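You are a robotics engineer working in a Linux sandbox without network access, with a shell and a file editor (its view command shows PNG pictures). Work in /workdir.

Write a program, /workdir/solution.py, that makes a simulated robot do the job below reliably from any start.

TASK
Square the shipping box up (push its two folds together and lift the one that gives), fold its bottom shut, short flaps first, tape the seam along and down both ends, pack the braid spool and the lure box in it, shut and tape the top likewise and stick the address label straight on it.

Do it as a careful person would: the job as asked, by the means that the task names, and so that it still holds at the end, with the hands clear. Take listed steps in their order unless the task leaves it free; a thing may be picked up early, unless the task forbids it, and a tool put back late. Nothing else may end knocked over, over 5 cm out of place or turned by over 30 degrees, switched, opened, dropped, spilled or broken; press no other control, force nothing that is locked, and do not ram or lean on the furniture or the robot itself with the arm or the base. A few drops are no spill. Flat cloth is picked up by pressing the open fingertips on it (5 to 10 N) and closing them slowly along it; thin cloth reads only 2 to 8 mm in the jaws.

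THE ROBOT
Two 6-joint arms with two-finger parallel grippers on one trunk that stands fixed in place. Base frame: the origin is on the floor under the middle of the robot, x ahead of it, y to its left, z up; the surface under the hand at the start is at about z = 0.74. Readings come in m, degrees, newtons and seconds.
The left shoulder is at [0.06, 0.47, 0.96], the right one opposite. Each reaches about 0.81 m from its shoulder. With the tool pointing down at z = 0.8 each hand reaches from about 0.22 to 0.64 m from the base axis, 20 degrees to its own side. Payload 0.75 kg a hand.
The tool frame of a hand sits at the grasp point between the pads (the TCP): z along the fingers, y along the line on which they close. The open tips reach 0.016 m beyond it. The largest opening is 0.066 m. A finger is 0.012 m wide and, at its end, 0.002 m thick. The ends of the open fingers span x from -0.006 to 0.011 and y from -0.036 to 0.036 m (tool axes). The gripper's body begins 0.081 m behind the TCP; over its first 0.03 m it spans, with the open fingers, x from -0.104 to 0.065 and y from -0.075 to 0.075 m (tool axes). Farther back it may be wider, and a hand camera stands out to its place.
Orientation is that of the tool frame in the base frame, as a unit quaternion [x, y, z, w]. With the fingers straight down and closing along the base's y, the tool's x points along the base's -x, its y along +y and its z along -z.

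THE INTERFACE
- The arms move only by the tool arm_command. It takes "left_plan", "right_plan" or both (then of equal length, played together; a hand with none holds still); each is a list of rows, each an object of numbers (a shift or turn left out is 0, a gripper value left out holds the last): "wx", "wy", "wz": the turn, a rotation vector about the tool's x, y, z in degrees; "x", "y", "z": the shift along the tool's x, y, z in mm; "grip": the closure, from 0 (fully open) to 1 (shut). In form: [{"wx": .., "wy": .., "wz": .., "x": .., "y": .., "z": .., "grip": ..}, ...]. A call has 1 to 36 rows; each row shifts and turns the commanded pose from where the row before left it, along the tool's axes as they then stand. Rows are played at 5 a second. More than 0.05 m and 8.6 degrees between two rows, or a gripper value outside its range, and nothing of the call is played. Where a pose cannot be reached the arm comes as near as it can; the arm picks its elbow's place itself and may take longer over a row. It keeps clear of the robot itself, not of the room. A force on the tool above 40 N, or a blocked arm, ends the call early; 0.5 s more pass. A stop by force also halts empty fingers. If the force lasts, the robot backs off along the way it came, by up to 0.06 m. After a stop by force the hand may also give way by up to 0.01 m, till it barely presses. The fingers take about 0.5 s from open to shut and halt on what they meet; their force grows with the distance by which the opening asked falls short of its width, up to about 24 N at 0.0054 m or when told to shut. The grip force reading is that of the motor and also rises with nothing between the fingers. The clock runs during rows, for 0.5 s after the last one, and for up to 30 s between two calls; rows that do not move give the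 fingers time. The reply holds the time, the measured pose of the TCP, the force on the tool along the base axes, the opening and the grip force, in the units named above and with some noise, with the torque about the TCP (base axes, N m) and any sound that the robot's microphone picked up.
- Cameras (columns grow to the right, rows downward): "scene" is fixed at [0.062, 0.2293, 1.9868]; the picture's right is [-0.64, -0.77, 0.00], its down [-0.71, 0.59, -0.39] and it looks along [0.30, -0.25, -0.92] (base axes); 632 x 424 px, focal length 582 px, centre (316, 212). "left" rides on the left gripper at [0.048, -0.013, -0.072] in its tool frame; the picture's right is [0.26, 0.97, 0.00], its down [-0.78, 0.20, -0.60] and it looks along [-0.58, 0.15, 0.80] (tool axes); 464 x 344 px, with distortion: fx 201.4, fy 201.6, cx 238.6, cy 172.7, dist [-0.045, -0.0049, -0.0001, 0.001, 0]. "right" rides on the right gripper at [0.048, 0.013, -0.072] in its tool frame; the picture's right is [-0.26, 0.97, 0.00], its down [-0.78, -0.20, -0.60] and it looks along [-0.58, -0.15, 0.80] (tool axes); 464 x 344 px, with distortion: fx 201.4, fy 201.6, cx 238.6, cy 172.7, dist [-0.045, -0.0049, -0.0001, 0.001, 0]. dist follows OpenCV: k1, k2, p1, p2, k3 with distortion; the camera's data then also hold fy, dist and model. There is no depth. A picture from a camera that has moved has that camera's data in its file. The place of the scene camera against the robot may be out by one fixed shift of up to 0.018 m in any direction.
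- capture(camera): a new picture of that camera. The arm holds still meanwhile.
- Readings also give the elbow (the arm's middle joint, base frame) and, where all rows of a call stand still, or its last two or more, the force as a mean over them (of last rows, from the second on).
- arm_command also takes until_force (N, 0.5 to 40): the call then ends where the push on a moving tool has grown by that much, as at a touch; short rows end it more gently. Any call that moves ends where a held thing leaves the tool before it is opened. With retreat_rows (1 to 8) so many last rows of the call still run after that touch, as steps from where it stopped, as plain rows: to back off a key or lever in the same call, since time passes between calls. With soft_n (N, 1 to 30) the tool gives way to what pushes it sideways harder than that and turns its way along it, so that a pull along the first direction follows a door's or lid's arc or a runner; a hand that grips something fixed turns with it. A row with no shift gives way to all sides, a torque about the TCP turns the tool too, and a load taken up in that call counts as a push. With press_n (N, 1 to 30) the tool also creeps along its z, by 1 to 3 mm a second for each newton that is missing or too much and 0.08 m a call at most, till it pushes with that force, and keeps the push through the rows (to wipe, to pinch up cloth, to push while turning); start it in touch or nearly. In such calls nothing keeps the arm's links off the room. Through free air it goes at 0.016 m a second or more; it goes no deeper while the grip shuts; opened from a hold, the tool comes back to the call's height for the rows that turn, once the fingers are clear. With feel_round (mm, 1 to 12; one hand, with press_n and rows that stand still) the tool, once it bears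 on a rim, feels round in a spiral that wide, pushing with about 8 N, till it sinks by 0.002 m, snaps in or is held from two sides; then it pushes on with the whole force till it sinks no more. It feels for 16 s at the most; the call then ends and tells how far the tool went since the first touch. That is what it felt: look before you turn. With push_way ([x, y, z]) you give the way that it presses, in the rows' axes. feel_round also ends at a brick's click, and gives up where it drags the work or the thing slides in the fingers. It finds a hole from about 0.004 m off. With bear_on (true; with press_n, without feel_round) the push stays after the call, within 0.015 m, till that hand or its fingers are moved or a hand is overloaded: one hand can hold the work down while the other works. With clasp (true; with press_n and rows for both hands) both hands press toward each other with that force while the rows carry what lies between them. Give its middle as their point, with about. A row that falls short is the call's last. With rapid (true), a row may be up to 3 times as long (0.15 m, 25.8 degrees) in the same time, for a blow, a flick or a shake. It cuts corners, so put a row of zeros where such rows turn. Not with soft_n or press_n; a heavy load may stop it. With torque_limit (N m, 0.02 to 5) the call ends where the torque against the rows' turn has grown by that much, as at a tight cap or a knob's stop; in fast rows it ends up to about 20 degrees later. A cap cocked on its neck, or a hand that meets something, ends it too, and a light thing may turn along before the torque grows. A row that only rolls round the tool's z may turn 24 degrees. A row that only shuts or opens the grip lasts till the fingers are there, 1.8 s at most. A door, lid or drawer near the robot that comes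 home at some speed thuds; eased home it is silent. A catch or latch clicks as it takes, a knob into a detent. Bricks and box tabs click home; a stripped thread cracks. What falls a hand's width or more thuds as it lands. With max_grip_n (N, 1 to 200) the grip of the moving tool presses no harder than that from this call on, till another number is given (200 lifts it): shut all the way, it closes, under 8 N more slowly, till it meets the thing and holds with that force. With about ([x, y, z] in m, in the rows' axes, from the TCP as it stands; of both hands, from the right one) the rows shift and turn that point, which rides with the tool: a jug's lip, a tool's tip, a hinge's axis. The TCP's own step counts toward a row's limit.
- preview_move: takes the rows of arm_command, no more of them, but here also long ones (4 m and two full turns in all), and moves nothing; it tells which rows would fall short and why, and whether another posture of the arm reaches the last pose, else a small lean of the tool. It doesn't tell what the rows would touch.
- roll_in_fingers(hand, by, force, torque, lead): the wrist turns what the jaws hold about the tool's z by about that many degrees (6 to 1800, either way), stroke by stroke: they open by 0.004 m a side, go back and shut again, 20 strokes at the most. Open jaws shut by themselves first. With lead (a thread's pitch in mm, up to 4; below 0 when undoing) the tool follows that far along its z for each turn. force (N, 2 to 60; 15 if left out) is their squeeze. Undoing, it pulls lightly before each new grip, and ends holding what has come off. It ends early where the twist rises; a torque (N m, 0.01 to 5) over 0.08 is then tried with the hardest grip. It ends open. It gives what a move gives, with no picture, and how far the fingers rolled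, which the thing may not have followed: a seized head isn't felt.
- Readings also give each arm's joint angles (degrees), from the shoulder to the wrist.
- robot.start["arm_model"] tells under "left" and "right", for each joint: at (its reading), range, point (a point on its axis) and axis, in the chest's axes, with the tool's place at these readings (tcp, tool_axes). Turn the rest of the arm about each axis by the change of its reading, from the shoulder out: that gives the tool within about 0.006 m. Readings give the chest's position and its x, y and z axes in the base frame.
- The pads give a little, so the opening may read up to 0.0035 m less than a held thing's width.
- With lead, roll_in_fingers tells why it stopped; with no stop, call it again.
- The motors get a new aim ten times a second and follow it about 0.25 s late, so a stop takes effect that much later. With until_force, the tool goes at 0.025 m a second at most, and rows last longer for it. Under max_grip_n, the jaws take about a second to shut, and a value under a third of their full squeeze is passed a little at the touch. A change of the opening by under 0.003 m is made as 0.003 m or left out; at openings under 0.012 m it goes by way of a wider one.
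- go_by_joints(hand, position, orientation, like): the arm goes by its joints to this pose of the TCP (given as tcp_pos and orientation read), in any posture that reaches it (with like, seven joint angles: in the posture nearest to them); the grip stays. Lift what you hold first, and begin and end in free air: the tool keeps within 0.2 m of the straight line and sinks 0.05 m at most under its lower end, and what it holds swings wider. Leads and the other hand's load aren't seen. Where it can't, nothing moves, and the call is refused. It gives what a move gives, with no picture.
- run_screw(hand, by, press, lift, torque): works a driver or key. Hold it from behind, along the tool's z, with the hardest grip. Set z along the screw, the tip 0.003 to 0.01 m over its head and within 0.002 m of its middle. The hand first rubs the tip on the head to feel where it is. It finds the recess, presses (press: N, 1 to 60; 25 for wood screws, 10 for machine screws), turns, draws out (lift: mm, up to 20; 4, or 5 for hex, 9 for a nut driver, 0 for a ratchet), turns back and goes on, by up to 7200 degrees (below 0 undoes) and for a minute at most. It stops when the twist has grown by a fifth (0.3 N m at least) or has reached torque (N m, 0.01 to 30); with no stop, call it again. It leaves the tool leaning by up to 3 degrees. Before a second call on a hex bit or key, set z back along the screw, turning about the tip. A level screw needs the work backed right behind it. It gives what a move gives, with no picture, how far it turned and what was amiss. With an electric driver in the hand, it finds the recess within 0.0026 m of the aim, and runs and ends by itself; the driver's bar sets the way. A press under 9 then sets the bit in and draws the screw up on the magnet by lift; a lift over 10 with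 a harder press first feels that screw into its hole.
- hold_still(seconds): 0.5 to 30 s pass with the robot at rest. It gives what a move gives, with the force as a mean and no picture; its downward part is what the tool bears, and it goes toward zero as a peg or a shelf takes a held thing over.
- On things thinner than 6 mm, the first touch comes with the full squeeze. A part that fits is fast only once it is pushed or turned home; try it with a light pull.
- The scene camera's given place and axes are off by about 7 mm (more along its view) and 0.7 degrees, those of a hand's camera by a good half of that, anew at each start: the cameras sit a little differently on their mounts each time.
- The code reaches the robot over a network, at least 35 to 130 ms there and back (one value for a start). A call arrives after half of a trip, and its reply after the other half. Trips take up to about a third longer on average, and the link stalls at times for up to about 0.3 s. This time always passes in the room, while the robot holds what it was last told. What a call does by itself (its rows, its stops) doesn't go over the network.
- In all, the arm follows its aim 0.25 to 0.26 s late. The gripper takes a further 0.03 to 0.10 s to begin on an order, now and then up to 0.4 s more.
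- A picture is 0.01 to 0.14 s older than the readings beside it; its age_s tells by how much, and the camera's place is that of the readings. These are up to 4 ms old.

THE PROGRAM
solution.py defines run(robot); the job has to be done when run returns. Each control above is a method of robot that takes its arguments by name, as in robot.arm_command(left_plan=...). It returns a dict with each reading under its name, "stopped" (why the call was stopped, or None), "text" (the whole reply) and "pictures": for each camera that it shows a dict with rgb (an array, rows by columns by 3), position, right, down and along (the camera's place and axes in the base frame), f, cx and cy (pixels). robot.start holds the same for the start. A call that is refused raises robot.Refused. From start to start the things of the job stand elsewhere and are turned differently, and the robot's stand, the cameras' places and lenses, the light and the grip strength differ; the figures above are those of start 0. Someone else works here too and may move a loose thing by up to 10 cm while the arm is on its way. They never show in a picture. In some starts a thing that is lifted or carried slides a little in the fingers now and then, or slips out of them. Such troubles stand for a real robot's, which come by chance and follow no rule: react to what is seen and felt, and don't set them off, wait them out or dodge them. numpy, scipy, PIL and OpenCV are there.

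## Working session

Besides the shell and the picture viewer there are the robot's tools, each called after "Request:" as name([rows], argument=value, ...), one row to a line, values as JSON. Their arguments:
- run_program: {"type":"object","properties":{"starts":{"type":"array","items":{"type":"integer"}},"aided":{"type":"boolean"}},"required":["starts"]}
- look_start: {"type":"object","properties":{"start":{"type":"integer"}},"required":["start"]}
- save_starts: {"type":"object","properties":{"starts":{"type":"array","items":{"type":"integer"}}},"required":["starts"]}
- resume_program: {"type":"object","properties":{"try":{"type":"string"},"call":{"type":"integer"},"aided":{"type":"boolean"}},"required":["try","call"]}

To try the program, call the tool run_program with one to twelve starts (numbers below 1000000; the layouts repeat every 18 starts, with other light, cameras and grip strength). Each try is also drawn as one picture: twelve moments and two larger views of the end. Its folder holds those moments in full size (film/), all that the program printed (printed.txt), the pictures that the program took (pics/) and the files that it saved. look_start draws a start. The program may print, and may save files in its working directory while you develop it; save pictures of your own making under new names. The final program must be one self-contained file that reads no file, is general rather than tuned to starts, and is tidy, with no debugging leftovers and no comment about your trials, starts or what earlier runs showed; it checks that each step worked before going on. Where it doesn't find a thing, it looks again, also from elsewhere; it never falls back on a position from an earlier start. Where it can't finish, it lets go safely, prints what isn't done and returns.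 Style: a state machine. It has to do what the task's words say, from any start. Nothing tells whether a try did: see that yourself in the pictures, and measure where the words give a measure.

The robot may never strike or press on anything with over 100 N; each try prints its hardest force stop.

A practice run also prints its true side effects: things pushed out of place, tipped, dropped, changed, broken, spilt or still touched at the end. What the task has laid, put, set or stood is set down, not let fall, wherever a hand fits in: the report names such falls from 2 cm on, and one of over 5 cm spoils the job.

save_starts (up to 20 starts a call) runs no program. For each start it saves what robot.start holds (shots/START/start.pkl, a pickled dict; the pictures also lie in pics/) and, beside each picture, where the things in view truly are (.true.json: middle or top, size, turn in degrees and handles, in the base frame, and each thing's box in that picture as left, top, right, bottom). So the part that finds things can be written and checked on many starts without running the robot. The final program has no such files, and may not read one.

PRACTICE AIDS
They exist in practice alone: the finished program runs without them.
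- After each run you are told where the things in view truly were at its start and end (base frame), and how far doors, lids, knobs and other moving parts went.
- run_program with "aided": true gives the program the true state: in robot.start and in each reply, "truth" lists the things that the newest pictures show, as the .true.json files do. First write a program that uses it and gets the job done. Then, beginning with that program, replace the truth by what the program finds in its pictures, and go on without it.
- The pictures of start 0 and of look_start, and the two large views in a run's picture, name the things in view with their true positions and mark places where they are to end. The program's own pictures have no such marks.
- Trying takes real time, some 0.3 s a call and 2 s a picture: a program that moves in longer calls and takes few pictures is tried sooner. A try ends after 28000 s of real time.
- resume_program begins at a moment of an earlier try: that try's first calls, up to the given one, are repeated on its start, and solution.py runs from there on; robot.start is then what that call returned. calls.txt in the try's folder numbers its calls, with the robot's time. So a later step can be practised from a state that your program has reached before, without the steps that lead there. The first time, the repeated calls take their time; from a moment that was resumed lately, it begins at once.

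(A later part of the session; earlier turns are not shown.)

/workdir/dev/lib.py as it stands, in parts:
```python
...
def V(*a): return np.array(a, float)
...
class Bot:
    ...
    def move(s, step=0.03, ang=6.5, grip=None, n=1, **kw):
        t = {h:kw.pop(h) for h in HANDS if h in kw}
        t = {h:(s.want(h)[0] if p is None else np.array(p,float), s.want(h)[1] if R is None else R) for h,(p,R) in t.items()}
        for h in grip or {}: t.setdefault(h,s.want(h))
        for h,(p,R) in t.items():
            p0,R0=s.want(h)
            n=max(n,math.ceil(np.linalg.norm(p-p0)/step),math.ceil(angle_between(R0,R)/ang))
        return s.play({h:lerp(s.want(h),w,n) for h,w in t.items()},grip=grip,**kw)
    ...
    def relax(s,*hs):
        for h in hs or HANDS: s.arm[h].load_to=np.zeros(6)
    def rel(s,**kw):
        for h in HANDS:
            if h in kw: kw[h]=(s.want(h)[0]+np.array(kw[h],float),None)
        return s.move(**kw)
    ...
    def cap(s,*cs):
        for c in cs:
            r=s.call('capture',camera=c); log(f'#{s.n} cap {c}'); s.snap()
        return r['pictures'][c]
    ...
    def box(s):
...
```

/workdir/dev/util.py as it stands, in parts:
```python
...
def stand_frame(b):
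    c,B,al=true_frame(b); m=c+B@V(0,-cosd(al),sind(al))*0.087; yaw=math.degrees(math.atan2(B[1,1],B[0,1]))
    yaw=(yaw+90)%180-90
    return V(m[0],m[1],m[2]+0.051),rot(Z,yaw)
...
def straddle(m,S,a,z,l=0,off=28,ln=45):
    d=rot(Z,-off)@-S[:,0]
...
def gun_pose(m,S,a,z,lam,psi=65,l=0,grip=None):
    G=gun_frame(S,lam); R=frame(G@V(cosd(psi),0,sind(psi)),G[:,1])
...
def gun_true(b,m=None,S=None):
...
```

View /tmp/a.png

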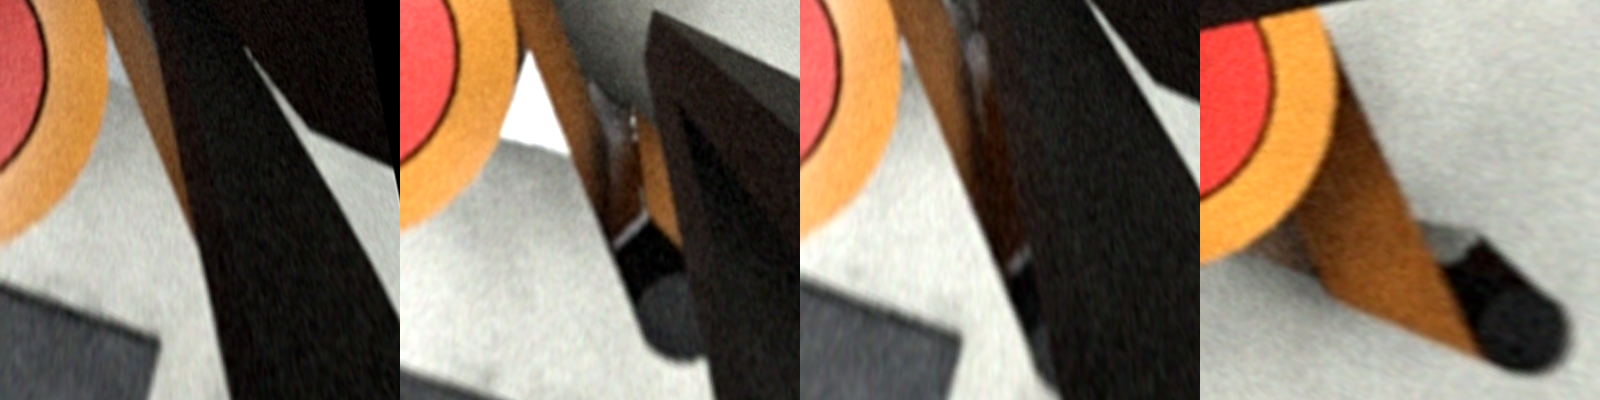

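```bash
cd /workdir/dev; ls; cat lib.py
```

```text
L
P
b.py
chk.py
e1.py
e2.py
e3.py
e4.py
e5.py
f1.py
f2.py
f3.py
f4.py
f5.py
fitlag.py
layouts.py
lib.py
lib0.py
lib1.py
mont.py
rect.py
t.py
util.py
import math, time, json, pickle
import numpy as np
import cv2
from scipy.spatial.transform import Rotation as Rot
np.set_printoptions(suppress=True, linewidth=200)
X, Y, Z = np.eye(3)
def V(*a): return np.array(a, float)
def unit(v):
    v = np.asarray(v, float); return v / np.linalg.norm(v)
def frame(z, y):
    z = unit(z); y = np.asarray(y, float); y = unit(y - z * (y @ z))
    return np.column_stack([np.cross(y, z), y, z])
def frame_x(z, x):
    z = unit(z); x = np.asarray(x, float); x = unit(x - z * (x @ z))
    return np.column_stack([x, np.cross(z, x), z])
def rot(axis, deg):
    return Rot.from_rotvec(unit(axis) * math.radians(deg)).as_matrix()
def sind(a): return math.sin(math.radians(a))
def cosd(a): return math.cos(math.radians(a))
def angle_between(A,B): return math.degrees(Rot.from_matrix(A.T@B).magnitude())
DOWN = frame([0,0,-1],[0,1,0])
SH = {'left':V(0.06,0.47,0.96),'right':V(0.06,-0.47,0.96)}
L1,L2,L3,OFF=0.3059,0.300,0.1998,11.31
LO=V(-175,-104,2,-175,-105,-175); HI=V(175,70,178,175,126,175)
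def ik_all(h,p,R):
    """joint sets (waist, shoulder, elbow, roll, wrist, twist), right-arm sign convention"""
    w=p-L3*R[:,2]-SH[h]
    r=math.hypot(w[0],w[1]); d=np.linalg.norm(w)
    if d>L1+L2-0.002 or d<0.06: return []
    q1=math.degrees(math.atan2(w[1],w[0]))
    bend=180-math.degrees(math.acos((L1*L1+L2*L2-d*d)/(2*L1*L2)))
    up=math.degrees(math.atan2(r,w[2]))-math.degrees(math.acos((L1*L1+d*d-L2*L2)/(2*L1*d)))
    q2=up-OFF; q3=bend+OFF
    F=rot(Z,q1)@rot(Y,q2+q3)
    M=F.T@R
    out=[]
    b=math.degrees(math.acos(max(-1,min(1,M[2,2]))))
    a=math.degrees(math.atan2(M[1,2],M[0,2])); c=math.degrees(math.atan2(M[2,1],-M[2,0]))
    for a_,b_,c_ in ((a,b,c),(a+180,-b,c+180)):
        out.append(V(q1,q2,q3,(a_+180)%360-180,b_,(c_+180)%360-180))
    return out
def margin(q): return float(np.min(np.minimum(q-LO,HI-q)))
def ik(h,p,R,near=None):
    s=ik_all(h,np.asarray(p,float),R)
    if not s: return None
    if near is None: return s[0]
    return min(s,key=lambda q:np.abs(q-near)[3:].sum())
def fk(h,q):
    Rw=rot(Z,q[0]); e=SH[h]+Rw@rot(Y,q[1]+OFF)@Z*L1
    F=Rw@rot(Y,q[1]+q[2]); w=e+F@Z*L2
    R=F@rot(Z,q[3])@rot(Y,q[4])@rot(Z,q[5])
    return w+R@Z*L3,R,e,w
def lerp(a,b,n):
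    rv=Rot.from_matrix(a[1].T@b[1]).as_rotvec()
    return [(a[0]+(b[0]-a[0])*k/n, a[1]@Rot.from_rotvec(rv*k/n).as_matrix()) for k in range(1,n+1)]

LOG=open('log.txt','w') if __name__!='lib' else None
def log(*a):
    print(*a,file=LOG,flush=True)
HANDS=('left','right')
FRIC=V(0.3,0.55,0.5,0.3,0.15,0.3)
LOAD=V(7,0.5,0.5,7,3,0)
def sag(h,q):
    p,R,e,w=fk(h,q); out=rot(Z,q[0])@X
    re,rw,rt=(e-SH[h])@out,(w-e)@out,(p-w)@out
    return V(0,0.4-3.2*re-3.0*rw-1.3*rt,-0.55,0,-0.17-2.3*rt,0)
class Arm:
    def __init__(s,h,pose):
        s.h=h; s.want=s.cmd=pose; s.q=ik(h,*pose); s.way=np.zeros(6); s.bias=np.zeros(6); s.load=np.zeros(6); s.load_to=np.zeros(6)
    def aim(s,pose):
        p,R=pose; w=p-L3*R[:,2]-SH[s.h]; d=np.linalg.norm(w)
        if d>0.6: p=p-w*(1-0.6/d)
        q=ik(s.h,p,R,s.q); qc=np.clip(q,LO+2.5,HI-2.5)
        if d>0.602 or margin(q)<2 or np.abs(q-s.q).max()>40:
            if not getattr(s,'warned',0): log('   IK?',s.h,pose[0].round(3),round(d,3),s.q.round(),q.round())
            s.warned=1
        else: s.warned=0
        q=qc
        s.way=np.clip(s.way+(q-s.q)/0.3,-1,1); s.q=q; s.want=pose
        s.load=s.load+np.clip(s.load_to-s.load,-0.7,0.7)
        c=q+sag(s.h,q)+FRIC*s.way+s.bias+s.load; c[2]=max(c[2],OFF+8)
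        s.cmd=fk(s.h,c)[:2]
        return s.cmd
class Bot:
    def __init__(s, robot):
        s.r = robot; s.last = robot.start; s.truth=robot.start.get('truth'); s.n=0
        if 'left_tcp_pos' not in s.last: s.last=robot.hold_still(seconds=0.5); s.n+=1
        s.arm = {h: Arm(h,s.pose(h)) for h in HANDS}; s.mem={}; s.hist={}
        if RESUME:
            n,(arms,s.mem)=pickle.loads(RESUME); s.n+=n
            for h in HANDS: s.arm[h].__dict__.update(arms[h])
    def snap(s):
        s.hist[s.n]=pickle.loads(pickle.dumps(({h:s.arm[h].__dict__ for h in HANDS},s.mem))); pickle.dump(s.hist,open('hist.pkl','wb'))
    def pose(s, h):
        return np.array(s.last[h+'_tcp_pos'], float), Rot.from_quat(s.last[h+'_orientation']).as_matrix()
    def want(s,h): return s.arm[h].want
    def force(s,h): return np.array(s.last[h+'_ft_force'])
    def call(s,name,**kw):
        r=getattr(s.r,name)(**kw); s.n+=1
        if 'truth' in r: s.truth=r['truth']
        if 'left_tcp_pos' in r: s.last=r
        return r
    def report(s,hands,tag=''):
        for h in hands:
            p,R=s.pose(h); w=s.arm[h].want
            f=lambda v:' '.join(str(int(round(x))) for x in v)
            log(f"#{s.n} {tag} {h[0]} {f(p*1000)} e {f((p-w[0])*1000)} F {f(s.last[h+'_ft_force'])} w{s.last[h+'_gripper_width']*1000:.0f} |q {f(s.arm[h].q)} r {f(np.degrees(Rot.from_matrix(R@w[1].T).as_rotvec()))}")
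        extra=[l for l in s.last['text'].split('\n') if not l.startswith(('t:','left_','right_','chest','left joints','right joints','stops so far','stopped in'))]
        if extra or s.last['stopped']: log('    !!',str(s.last['stopped'])[:150],str(extra)[:150])
    def sync(s,h,p,R,like=None):
        a=s.arm[h]; a.q=ik(h,p,R) if like is None else ik(h,p,R,like); c=a.aim((np.array(p,float),R))
        kw={}
        if like is not None:
            q=a.q*(V(-1,1,1,-1,1,-1) if h=='left' else 1); kw['like']=[float(x) for x in np.insert(q,2,0)]
        s.call('go_by_joints',hand=h,position=[float(x) for x in c[0]],orientation=[float(x) for x in Rot.from_matrix(c[1]).as_quat()],**kw)
        s.report([h],'sync'); s.snap()
    def play(s,paths,grip=None,tag='',**kw):
        n=max(len(p) for p in paths.values())
        full={h:[s.want(h)]+list(p)+[p[-1]]*(n-len(p)) for h,p in paths.items()}; paths={h:[] for h in full}
        for i in range(n):
            k=max(max(math.ceil(np.linalg.norm(p[i+1][0]-p[i][0])/0.034),math.ceil(angle_between(p[i][1],p[i+1][1])/6.2),1) for p in full.values())
            for h,p in full.items(): paths[h]+=[w+tuple(p[i+1][2:]) for w in lerp(p[i],p[i+1],k)]
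        n=max(len(p) for p in paths.values())
        for i in range(0,n,36):
            plans={}
            for h,path in paths.items():
                a=s.arm[h]; rows=[]
                for w in (list(path)+[path[-1]]*(n-len(path)))[i:i+36]:
                    p,R=a.cmd; c=a.aim(w[:2])
                    d=R.T@(c[0]-p)*1000; rv=np.degrees(Rot.from_matrix(R.T@c[1]).as_rotvec())
                    row=dict(x=d[0],y=d[1],z=d[2],wx=rv[0],wy=rv[1],wz=rv[2])
                    if len(w)>2 and w[2] is not None: row['grip']=w[2]
                    elif grip and h in grip: row['grip']=grip[h]
                    rows.append({k:round(float(v),4) for k,v in row.items()})
                plans[h+'_plan']=rows
            s.call('arm_command',**plans,**kw)
            s.report(paths,tag)
            if s.last['stopped']:
                for h in paths:
                    a=s.arm[h]; a.want=a.cmd=s.pose(h); q=ik(h,*a.want,a.q); a.q=a.q if q is None else q
            s.snap()
            if 'out of reach' in s.last['text']: raise RuntimeError('short row')
            if s.last['stopped']: break
        return s.last
    def move(s, step=0.03, ang=6.5, grip=None, n=1, **kw):
        t = {h:kw.pop(h) for h in HANDS if h in kw}
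        t = {h:(s.want(h)[0] if p is None else np.array(p,float), s.want(h)[1] if R is None else R) for h,(p,R) in t.items()}
        for h in grip or {}: t.setdefault(h,s.want(h))
        for h,(p,R) in t.items():
            p0,R0=s.want(h)
            n=max(n,math.ceil(np.linalg.norm(p-p0)/step),math.ceil(angle_between(R0,R)/ang))
        return s.play({h:lerp(s.want(h),w,n) for h,w in t.items()},grip=grip,**kw)
    def via(s,h,*poses,step=0.03,ang=6.5,**kw):
        return s.play({h:chain(s.want(h),poses,step,ang)},**kw)
    def settle(s,*hs,tol=0.0015,tries=2):
        for _ in range(tries):
            off=[h for h in hs if np.linalg.norm(s.pose(h)[0]-s.want(h)[0])>tol]
            if not off: return
            for h in off:
                a=s.arm[h]; q=ik(h,*s.pose(h),a.q)
                if q is None: continue
                e=np.clip(a.q-q,-1.5,1.5); e[3:]*=abs(sind(a.q[4]))>0.3; m=np.abs(e)>0.08
                a.way[m]=np.sign(e[m]); a.bias+=0.8*e*m
            s.play({h:[s.want(h)]*2 for h in off},tag='settle')
    def track(s,paths,every=3,extra=1,tag='track',**kw):
        n=max(len(p) for p in paths.values())
        paths={h:list(p)+[p[-1]]*(n+extra*every-len(p)) for h,p in paths.items()}
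        for i in range(0,n+extra*every,every):
            s.play({h:p[i:i+every] for h,p in paths.items()},tag=tag,**kw)
            if s.last['stopped']: break
            for h in paths:
                a=s.arm[h]; q=ik(h,*s.pose(h),a.q)
                if q is not None: a.load_to=np.clip(a.load+0.9*(a.q-q),-LOAD,LOAD)
    def relax(s,*hs):
        for h in hs or HANDS: s.arm[h].load_to=np.zeros(6)
    def rel(s,**kw):
        for h in HANDS:
            if h in kw: kw[h]=(s.want(h)[0]+np.array(kw[h],float),None)
        return s.move(**kw)
    def jpath(s,h,p,R,flip=False):
        q0=s.arm[h].q; q1=ik_all(h,np.array(p,float),R)[1 if flip else 0]
        n=1
        while True:
            path=[fk(h,q0+(q1-q0)*k/n)[:2] for k in range(n+1)]
            if all(np.linalg.norm(a[0]-b[0])<0.035 and angle_between(a[1],b[1])<6.5 for a,b in zip(path,path[1:])): break
            n+=1
        return path[1:]
    def jmove(s,h,p,R,flip=False,grip=None):
        return s.play({h:s.jpath(h,p,R,flip)},grip=None if grip is None else {h:grip})
    def wait(s,t):
        s.call('hold_still',seconds=t); s.snap()
    def cap(s,*cs):
        for c in cs:
            r=s.call('capture',camera=c); log(f'#{s.n} cap {c}'); s.snap()
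        return r['pictures'][c]
    def thing(s,name):
        for t in s.truth:
            if t['name']==name: return t
    def box(s):
        o=[]
        for t in s.truth or []:
            if t['name'].startswith('shipping box'):
                nm=''.join(w[0] if w not in('back','bottom') else w[:2] for w in t['name'].split()[2:])
                if 'now' in t:
                    if abs(t['now'])>=1 and nm!='baw': o.append(f"{nm}={t['now']:.0f}")
                elif not nm: o.append(f"BOX{t['centre']} y{t['yaw']:.0f} t{t.get('tilt')}")
        log('   ',' '.join(sorted(o)))
def chain(start,poses,step=0.03,ang=6.5):
    out=[]
    for w in poses:
        w=(np.array(w[0],float),start[1] if w[1] is None else w[1])+tuple(w[2:])
        n=max(1,math.ceil(np.linalg.norm(w[0]-start[0])/step),math.ceil(angle_between(start[1],w[1])/ang))
        out+=[x+tuple(w[2:]) for x in lerp(start,w,n)]; start=w
    return out

def run(robot):
    b=Bot(robot)
    try: exp(b)
    finally: b.snap()
def jac(h,q):
    p,R,e,w=fk(h,q); Rw=rot(Z,q[0]); F=Rw@rot(Y,q[1]+q[2])
    axes=[Z,Rw@Y,Rw@Y,F@Z,F@rot(Z,q[3])@Y,R@Z]; pts=[SH[h],SH[h],e,w,w,w]
    return np.column_stack([np.r_[np.cross(a,p-o),a] for a,o in zip(axes,pts)])
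TIP=V(0,0,0.016)
def at(tip,R,off=TIP): return (np.asarray(tip,float)-R@off,R)
def lean(d,deg,R=DOWN):
    """tool whose wrist leans toward horizontal direction d"""
    return rot(np.cross(Z,unit(d)),deg)@R
```

```bash
cd /workdir/dev; cat util.py; cat b.py; cat L
```

```text
CAMP={'left':V(0.048,-0.013,-0.072),'right':V(0.048,0.013,-0.072)}
CAMA={'left':V(-0.58,0.15,0.80),'right':V(-0.58,-0.15,0.80)}
def look_pose(h,target,R,dist,up=14):
    a=unit(rot(V(-CAMA[h][1],CAMA[h][0],0),up)@CAMA[h])
    return np.asarray(target)-R@(a*dist+CAMP[h]),R
def gun(b):
    t=b.thing('red tape gun'); log('    gun',t and (t['centre'],t['yaw'],t.get('tilt'),t.get('handles')))
def blank(b):
    w=b.thing('shipping box back wall'); a=math.atan2(-w['axis'][1],-w['axis'][0]); B=rot(Z,math.degrees(a))
    c=V(*w['centre'])+B@V(0,0.17,0); c[2]=0.74
    return c,B
def walls(b):
    o={}
    for t in b.truth:
        if t['name'].startswith('shipping box') and t['name'].endswith('wall') and 'now' in t: o[t['name'].split()[2]]=(t['now'],t['centre'],t['axis'])
    log('    t',b.last['t'],o)
def standing(yaw):
    """blank frame of a box standing bottom up; yaw 0: back wall to the right, seam along x"""
    return rot(Z,yaw)@np.column_stack([-Z,X,-Y])
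def origin(mid,B,al): return mid-B@V(0,-cosd(al),sind(al))*0.085
def back_pinch(c,B,al,phi,u=0.11,r=0.073):
    f=B@V(-cosd(phi),0,sind(phi))
    return c+B@V(-0.051,0.12-0.17*cosd(al)-u,0.17*sind(al)+0.004)+r*f,frame_x(-f,-B[:,1])
def front_pinch(c,B,al,phi,v=0.04,r=0.062):
    f=B@V(-cosd(phi),0,-sind(phi))
    return c+B@V(-0.051,-0.12+v,0)+r*f,frame_x(-f,-B[:,1])
def true_frame(b):
    """(c,B,alpha) of the blank from whatever walls the truth lists"""
    W={t['name'].split()[2]:t for t in b.truth if t['name'].startswith('shipping box') and t['name'].endswith('wall') and 'axis' in t}
    F={t['name'].split()[2]+t['name'].split()[3][0]:t for t in b.truth if t['name'].startswith('shipping box') and t['name'].endswith('flap')}
    if not W: return None
    k,w=next(iter(W.items())); x=-unit(w['axis']); al=w['now'] if k!='back' else 180-w['now']
    for name,t in F.items():
        ax=unit(t['axis']); ax=unit(ax-x*(ax@x)); side=name[:-1]; s=1 if name[-1]=='b' else -1
        tdir=ax*s  # direction round the tube
        y={'front':tdir,'back':-tdir,'left':rot(x,-(180-al))@tdir,'right':rot(x,al)@tdir}[side]
        B=np.column_stack([x,y,np.cross(x,y)]); d=V(0,-cosd(al),sind(al))*0.17
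        m={'front':V(0,0,0),'back':d+V(0,0,0.004),'left':V(0,.12,0)+d/2,'right':V(0,-.12,0)+d/2}[side]
        c=V(*t['pivot'])-B@(m+V(-s*(0.051 if side in('front','back') else 0.047),0,0))
        return c,B,al
def frame_err(b,c,B):
    t=true_frame(b)
    if t is None: log('     no truth'); return
    log('     box err',((t[0]-c)*1000).round(),np.degrees(Rot.from_matrix(t[1]@B.T).as_rotvec()).round(),'al',t[2]); b.box()
def stand_frame(b):
    c,B,al=true_frame(b); m=c+B@V(0,-cosd(al),sind(al))*0.087; yaw=math.degrees(math.atan2(B[1,1],B[0,1]))
    yaw=(yaw+90)%180-90
    return V(m[0],m[1],m[2]+0.051),rot(Z,yaw)
def short_tip(m,S,end,phi,r,side=-0.015):
    return m+S@V(end*(0.12-r*sind(phi)+0.008*cosd(phi)*(phi<90)),side,-0.004+r*cosd(phi)+0.002)
def long_pinch(m,S,side,a,phi,r=0.065):
    f=S@V(0,-side*sind(phi),cosd(phi))
    return m+S@V(a,side*0.086,0)+r*f,frame_x(-f,-S[:,0])
def short_pose(m,S,end,phi,ln=15):
    """closed fingers folding the short flap at the given end"""
    out=S[:,0]*end; R=lean(out,ln+10*max(0,1-phi/90),frame(-Z,out if out[1]>0 else -out))
    r=0.058-max(phi,0)*0.00009
    return at(m+out*(0.12-r*sind(phi)+0.004*max(0,cosd(phi)))+Z*(-0.002+r*cosd(phi)),R)
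def long_pose(m,S,side,phi,h,ln):
    out=S[:,1]*side; along=S[:,0]*(1 if (S[1,0]>0)==(h=='left') else -1)
    R=lean(along,ln,frame_x(-Z,along)); R=lean(out,12,R); r=0.055
    return at(m+out*(0.086-r*sind(phi)+0.004*max(0,cosd(phi)))+Z*(0.002+r*cosd(phi)),R)
def stand_panels(m,S,fl):
    B=S@standing(0); return box_panels(origin(m-Z*0.051,B,90),B,90,fl)
def short2(m,S,end,d,z,ln):
    out=S[:,0]*end; R=lean(-S[:,1],5,lean(out,ln,rot(Z,-end*35)@frame(-Z,-S[:,0])))
    return at(m+out*(0.12-d)+Z*z,R)
def short_path(m,S,end):
    o=[]
    for phi in range(-25,126,6):
        r=0.058-max(phi,0)*0.00002
        o.append(short2(m,S,end,r*sind(phi)-0.004*max(0,cosd(phi)),-0.002+r*cosd(phi),19+6*max(0,1-phi/90)))
    return o+chain(o[-1],[short2(m,S,end,0.034,-0.052,10),short2(m,S,end,0.014,-0.06,6)],0.005)
def long2(m,S,side,phi,a=None,dz=0):
    out=S[:,1]*side; r=0.062; a=a if a is not None else (-0.05 if side>0 else -0.055)
    R=lean(out,26,lean(-S[:,0],28,frame_x(-Z,-S[:,0]+0.6*out))) if side>0 else lean(out,38-0.3*min(0,phi)+0.1*max(phi,0),frame_x(-Z,out))
    return at(m+S[:,0]*a+out*(0.086-r*sind(phi)+0.004*max(0,cosd(phi)))+Z*(0.003+r*cosd(phi)+dz),R)
def straddle(m,S,a,z,l=0,off=28,ln=45):
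    d=rot(Z,-off)@-S[:,0]
    return at(m+S@V(a,l,z),lean(d,ln,frame_x(-Z,d)))
GRIP=V(-0.236,0.033,0.003)
def gun_frame(S,lam): return rot(S[:,1],lam)@np.column_stack([-Z,-S[:,0],S[:,1]])
def gun_pose(m,S,a,z,lam,psi=65,l=0,grip=None):
    G=gun_frame(S,lam); R=frame(G@V(cosd(psi),0,sind(psi)),G[:,1])
    return m+S@V(a,l,z)+G@(GRIP if grip is None else grip)-R@TIP,R
def gun_boxes(m,S,a,z,lam):
    G=gun_frame(S,lam); o={'handle':bx(-.153,-.033,-.029,-.005,-.016,.016),'roll':bx(-.005,.085,-.04,.05,-.03,.03),'roll2':bx(-.017,.097,-.02,.03,-.03,.03),'roll3':bx(.015,.065,-.052,.062,-.03,.03),'nose':bx(.09,.148,-.058,-.03,-.03,.03)}
    return place(o,m+S@V(a,0,z)-G@V(.14,-.05,0),G)
def gun_true(b,m=None,S=None):
    t=b.thing('red tape gun')
    if not t: log('    no gun'); return
    c=V(*t['centre']); h=V(*t['handles'][0]); p,R=b.pose('right'); gy=R[:,1]; d=c-h; gx=unit(d-gy*(d@gy)); gz=np.cross(gx,gy)
    de=math.degrees(math.atan2(d@gy,d@gx))-9.7; G=rot(gz,de)@np.column_stack([gx,gy,gz])
    Q=c+G@V(.14,-.05,0); b.mem['grip']=G.T@(p+R@TIP-Q); b.mem['psi']=math.degrees(math.atan2(gx@R[:,0],gx@R[:,2]))
    o=f"    gun: grip {(b.mem['grip']*1000).round()} psi {b.mem['psi']:.0f} de {de:.0f}"
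    if m is not None: g=S.T@G[:,0]; o+=f' roller {(S.T@(Q-m)*1000).round()} lam {math.degrees(math.atan2(-g[0],-g[2])):.0f} off {math.degrees(math.asin(g[1])):.0f}'
    log(o); return Q,G
import sys,pickle,glob
# b.py exp.py [try call]
src=open('/workdir/dev/lib.py').read()
res=None
files=[a for a in sys.argv[1:] if a.endswith('.py')]; rest=[a for a in sys.argv[1:] if not a.endswith('.py')]
if rest:
    d=glob.glob(f'/workdir/runs/{int(rest[0]):03d}_*')[0]; n=int(rest[1])
    res=pickle.dumps((n,pickle.load(open(d+'/hist.pkl','rb'))[n])); print(d.split('/')[-1],n)
open('/workdir/solution.py','w').write(src+f'\nRESUME={res!r}\n'+'\n'.join(open('/workdir/dev/'+f).read() for f in files))
#!/bin/bash
# L [try] : show the log of a try without joints
d=$(ls -d /workdir/runs/${1:-}* | tail -1); echo $d; sed 's/ |q.*//' $d/log.txt | grep -v ' cap '; tail -5 $d/printed.txt | cut -c1-300
```

```bash
cd /workdir; for r in 046 048 049; do echo "== $r"; sed -n '/^def exp/,$p' runs/${r}_*/solution.py; done; cat dev/f5.py; ./dev/L 049 | tail -40
```

```text
== 046
def exp(b):
    m,S=stand_frame(b); b.mem.update(m=m,S=S)
    b.move(right=gun_pose(m,S,-0.21,0.03,0,psi=55))
    b.move(right=gun_pose(m,S,-0.21,0.03,0,psi=90),ang=3); b.wait(1); gun_true(b,m,S)
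    g=b.mem['grip']; psi=b.mem['psi']; g[1]=0.033
    P=lambda a,z,lam:gun_pose(m,S,a,z,lam,psi=psi,grip=g)
    b.move(right=P(-0.16,-0.045,-20)); b.settle('right'); gun_true(b,m,S); b.cap('scene')
    for a in (-0.14,-0.13,-0.12,-0.11):
        b.move(right=P(a,-0.05,-20),step=0.004); gun_true(b,m,S)
    b.wait(1); b.cap('scene')
    for z in (-0.03,-0.01):
        b.move(right=P(-0.11,z,-20),step=0.004); gun_true(b,m,S)
    b.move(right=P(-0.11,0.008,-10),step=0.004); gun_true(b,m,S)
    b.move(right=P(-0.09,0.004,5),step=0.004); gun_true(b,m,S); b.cap('scene'); b.box()
    b.move(right=P(-0.12,0.04,0),step=0.004); gun_true(b,m,S); b.cap('scene'); b.box()
== 048
def exp(b):
    m,S=stand_frame(b); b.mem.update(m=m,S=S); gun_true(b,m,S)
    g=b.mem['grip']; psi=b.mem['psi']; g[1]=0.033
    P=lambda a,z,lam:gun_pose(m,S,a,z,lam,psi=psi,grip=g)
    for lam,a in ((-20,-0.09),(-35,-0.115),(-35,-0.09),(-50,-0.115),(-50,-0.09)):
        log('TEST',lam,a)
        b.move(right=P(-0.16,-0.06,lam)); gun_true(b,m,S)
        b.move(right=P(a,-0.06,lam),step=0.005); gun_true(b,m,S); t=b.last['text']
        b.move(right=P(a,-0.035,lam),step=0.005); gun_true(b,m,S); t+=b.last['text']
        b.move(right=P(-0.17,-0.02,lam),step=0.01); t+=b.last['text']
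        if 'rip' in t: break
    b.move(right=P(-0.17,0.03,0),step=0.01); b.cap('scene'); b.box()
== 049
def exp(b):
    m,S=stand_frame(b); b.mem.update(m=m,S=S); gun_true(b,m,S)
    g=b.mem['grip']; psi=b.mem['psi']; g[1]=0.033
    P=lambda a,z,lam:gun_pose(m,S,a,z,lam,psi=psi,grip=g)
    b.move(right=P(-0.125,0.025,0),step=0.005); gun_true(b,m,S)
    b.move(right=P(-0.10,0.003,0),step=0.004); gun_true(b,m,S)
    b.move(right=P(-0.085,0.003,0),step=0.004); gun_true(b,m,S)
    b.relax(); b.rel(left=(0,0,0.03)); b.rel(left=S@V(0,0.1,0.0)); b.move(left=(V(0.36,0.15,1.0),None)); b.box(); gun_true(b,m,S)
    for a,lam in((-0.05,10),(0.0,20),(0.05,25)):
        b.move(right=P(a,0.003,lam),step=0.006); gun_true(b,m,S); b.box()
    b.cap('scene')
    p,R=look_pose('left',m+S@V(-0.11,0,-0.01),lean(V(-0.5,0.8,0),50,frame_x(-Z,V(-0.5,0.8,0))),0.2); b.move(left=(p,R)); b.cap('left')
def exp(b):
    c,B=blank(b); b.mem['c']=c; b.mem['B']=B
    P=lambda x,y,z:c+B@V(x,y,z)
    b.sync('left',V(0.33,0.13,1.0),DOWN); b.sync('right',V(0.33,-0.2,1.0),DOWN)
    b.cap('scene')
    d=rot(Z,-22)@Y
    RL=B@lean(Y,25,DOWN)
    RR=B@lean(-d,14,rot(Z,-22)@DOWN); off=V(0,-0.033,0.016)
    L=P(-0.035,0.12,0); K=P(-0.1355,-0.2865,0)
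    b.move(left=at(L+V(0,0.012,0.05),RL),right=at(K-d*0.012+V(0,0,0.05),RR,off),grip={'left':1,'right':0})
    b.move(left=at(L+V(0,0.010,0.002),RL),right=at(K-d*0.012+V(0,0,0.003),RR,off),step=0.01); b.settle('left','right')
    b.cap('right')
    for k in range(1,7):
        b.move(left=at(L+V(0,0.010,0.002)-d*0.009*k,RL),right=at(K-d*0.012+d*0.011*k+V(0,0,0.003),RR,off),step=0.003); b.box()
    b.cap('right','left')
/workdir/runs/049_start4
    gun: grip [-249.   41.   11.] psi 50 de 1 roller [-163.    8.   22.] lam -0 off 0
#155  r 251 -40 1210 e 1 0 -1 F 1 9 2 w22
    gun: grip [-249.   40.   11.] psi 51 de -0 roller [-114.   -3.   24.] lam -1 off -1
#156  r 270 -54 1201 e -1 -1 12 F 2 6 5 w22
    !! None ['heard: snap, rip']
    gun: grip [-250.   40.   11.] psi 51 de 0 roller [-90.   2.  15.] lam -1 off 1
#157  r 282 -62 1202 e -2 -1 13 F 1 6 6 w22
    !! None ['heard: rip']
    gun: grip [-250.   39.   11.] psi 51 de -0 roller [-75.   3.  15.] lam -1 off 1
#158  l 417 -133 956 e -2 -1 2 F -4 5 -2 w66
#159  l 473 -45 948 e 2 2 -7 F 7 -9 0 w66
#160  l 362 150 998 e 2 -1 -2 F 3 -4 0 w66
    BOX[0.444, -0.026, 0.876] y155 t90 babof=90 fbof=90 lbof=90 rbof=90 rw=88
    gun: grip [-251.   40.   12.] psi 50 de -1 roller [-70.   4.  15.] lam -2 off 1
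#161  r 350 -104 1207 e -3 0 16 F -5 -1 2 w22
    gun: grip [-252.   38.   12.] psi 52 de -0 roller [-41.  -1.  15.] lam 9 off 0
    BOX[0.444, -0.028, 0.876] y155 t90 babof=90 fbof=89 lbof=90 rbof=90 rw=88
#162  r 427 -152 1203 e -6 2 18 F -4 -1 4 w22
    gun: grip [-254.   38.   11.] psi 53 de 1 roller [-6. -2. 15.] lam 21 off -0
    BOX[0.444, -0.028, 0.876] y155 t90 babof=90 fbof=79 lbof=90 rbof=90 rw=88
#163  r 488 -189 1195 e -7 3 16 F -8 -2 1 w22
    gun: grip [-254.   38.   11.] psi 52 de 3 roller [35. -2. 16.] lam 27 off -0
    BOX[0.444, -0.028, 0.876] y155 t90 babof=90 fbof=79 lbof=90 rbof=90 rw=88
   IK? left [0.268 0.065 0.921] 0.321 [-60.   1. 127.  -2.   4.   2.] [-64.   5. 127.  87.   4. -90.]
#165  l 277 74 925 e 64 61 52 F 0 -1 2 w66
    !! None ["left hand out of reach, approached as far as the arm can: row 5 (row 5: the arm can't take that pose from this posture; short by 0.016 m and 0.0 deg
           ~~~~~~^^^^^^^^^^^^^^^^^^^^^^^^^^^^^^^^^^^^^^^^^^^^^^^^^^^^^^^^^^^^^
  File "solution.py", line 142, in play
    if 'out of reach' in s.last['text']: raise RuntimeError('short row')
                                         ^^^^^^^^^^^^^^^^^^^^^^^^^^^^^^^
RuntimeError: short row
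```

```bash
cd /workdir; ls runs/049_start4 runs/049_start4/pics runs/049_start4/film; ls runs; cat dev/mont.py; ls start0 start0/pics
```

```text
runs/049_start4:
calls.txt
film
film.png
hist.pkl
log.txt
pics
printed.txt
solution.py

runs/049_start4/film:
00_257s.png
01_257s.png
02_268s.png
03_268s.png
04_268s.png
05_286s.png
06_286s.png
07_289s.png
08_289s.png
09_289s.png
10_291s.png
11_291s.png

runs/049_start4/pics:
199_scene.json
199_scene.png
210_scene.json
210_scene.png
002_start0
003_start0
004_start0
005_start0
006_start17
007_start7
008_start7
009_start7
010_start4
011_start4
012_start0
013_start0
014_start0
015_start0
016_start4
017_start4
018_start4
019_start4
020_start11
021_start4
022_start4
023_start4
024_start4
025_start4
026_start0
027_start0
028_start0
029_start4
030_start4
031_start4
032_start4
033_start4
034_start4
035_start4
036_start4
037_start4
038_start4
039_start4
040_start4
041_start4
042_start4
043_start4
044_start4
045_start4
046_start4
047_start4
048_start4
049_start4
import sys
from PIL import Image, ImageDraw
# usage: mont.py out cols scale files...   (file may end in @rot180 or @l,t,r,b)
out,cols,sc=sys.argv[1],int(sys.argv[2]),float(sys.argv[3])
ims=[]
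for f in sys.argv[4:]:
    p=f.split('@'); im=Image.open(p[0]).convert('RGB')
    for o in p[1:]:
        im=im.rotate(180) if o=='r' else im.crop(tuple(map(int,o.split(','))))
    im=im.resize((int(im.width*sc),int(im.height*sc)),Image.LANCZOS)
    ImageDraw.Draw(im).text((2,2),p[0].split('/')[-1],fill=(255,255,0))
    ims.append(im)
w=max(i.width for i in ims);h=max(i.height for i in ims)
W=Image.new('RGB',(w*cols,h*((len(ims)+cols-1)//cols)))
for k,i in enumerate(ims): W.paste(i,((k%cols)*w,(k//cols)*h))
W.save(out)
start0:
pics

start0/pics:
000_left.json
000_left.png
000_right.json
000_right.png
000_scene.json
000_scene.png
```

View /workdir/runs/049_start4/film.png

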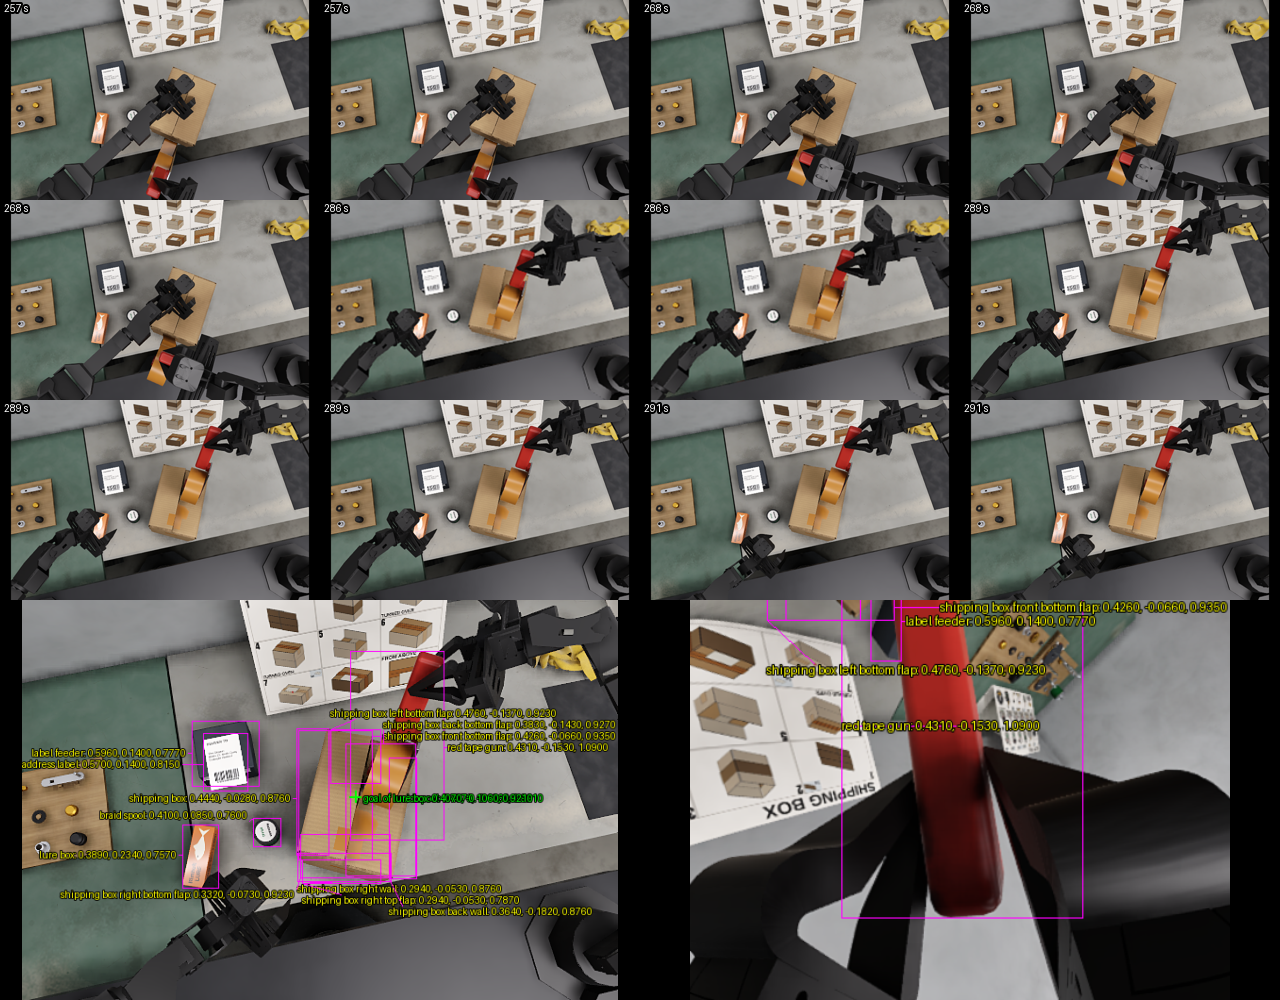

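View /workdir/start0/pics/000_scene.png

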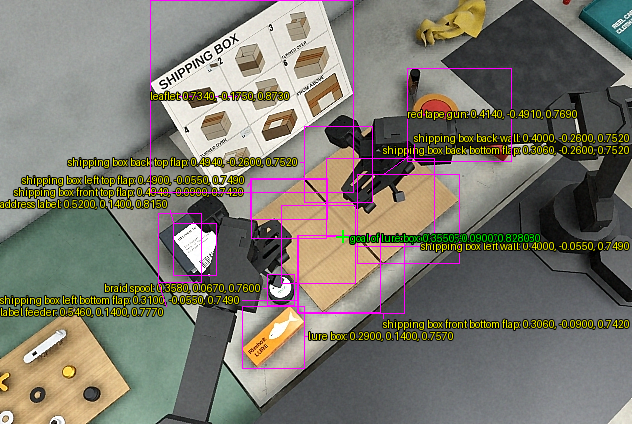

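```bash
cd /workdir/dev; cat > f4.py <<'E'
def exp(b):
    m,S=stand_frame(b); b.mem.update(m=m,S=S); gun_true(b,m,S)
    g=b.mem['grip']; psi=b.mem['psi']; g[1]=0.036
    P=lambda a,z,lam:gun_pose(m,S,a,z,lam,psi=psi,grip=g)
    b.move(right=P(-0.15,-0.055,-20)); gun_true(b,m,S)
    b.move(right=P(-0.088,-0.055,-20),step=0.006); gun_true(b,m,S)
    for a,z,lam in((-0.088,-0.03,-20),(-0.088,-0.01,-15),(-0.088,0.002,-8),(-0.07,0.002,0)):
        b.move(right=P(a,z,lam),step=0.004); gun_true(b,m,S); b.box()
    b.cap('scene')
    b.relax(); b.rel(left=(0,0,0.06)); b.rel(left=S@V(-0.05,0.16,0.0)); b.box(); gun_true(b,m,S)
    for a,lam in((-0.03,10),(0.02,20),(0.06,25),(0.10,28)):
        b.move(right=P(a,0.003,lam),step=0.006); gun_true(b,m,S); b.box()
    b.cap('scene')
    b.move(left=straddle(m,S,-0.04,0.05)); b.move(left=straddle(m,S,-0.04,-0.012),step=0.008); b.box(); b.cap('scene')
E
python3 b.py util.py f4.py 46 148
```

```text
046_start4 148
```

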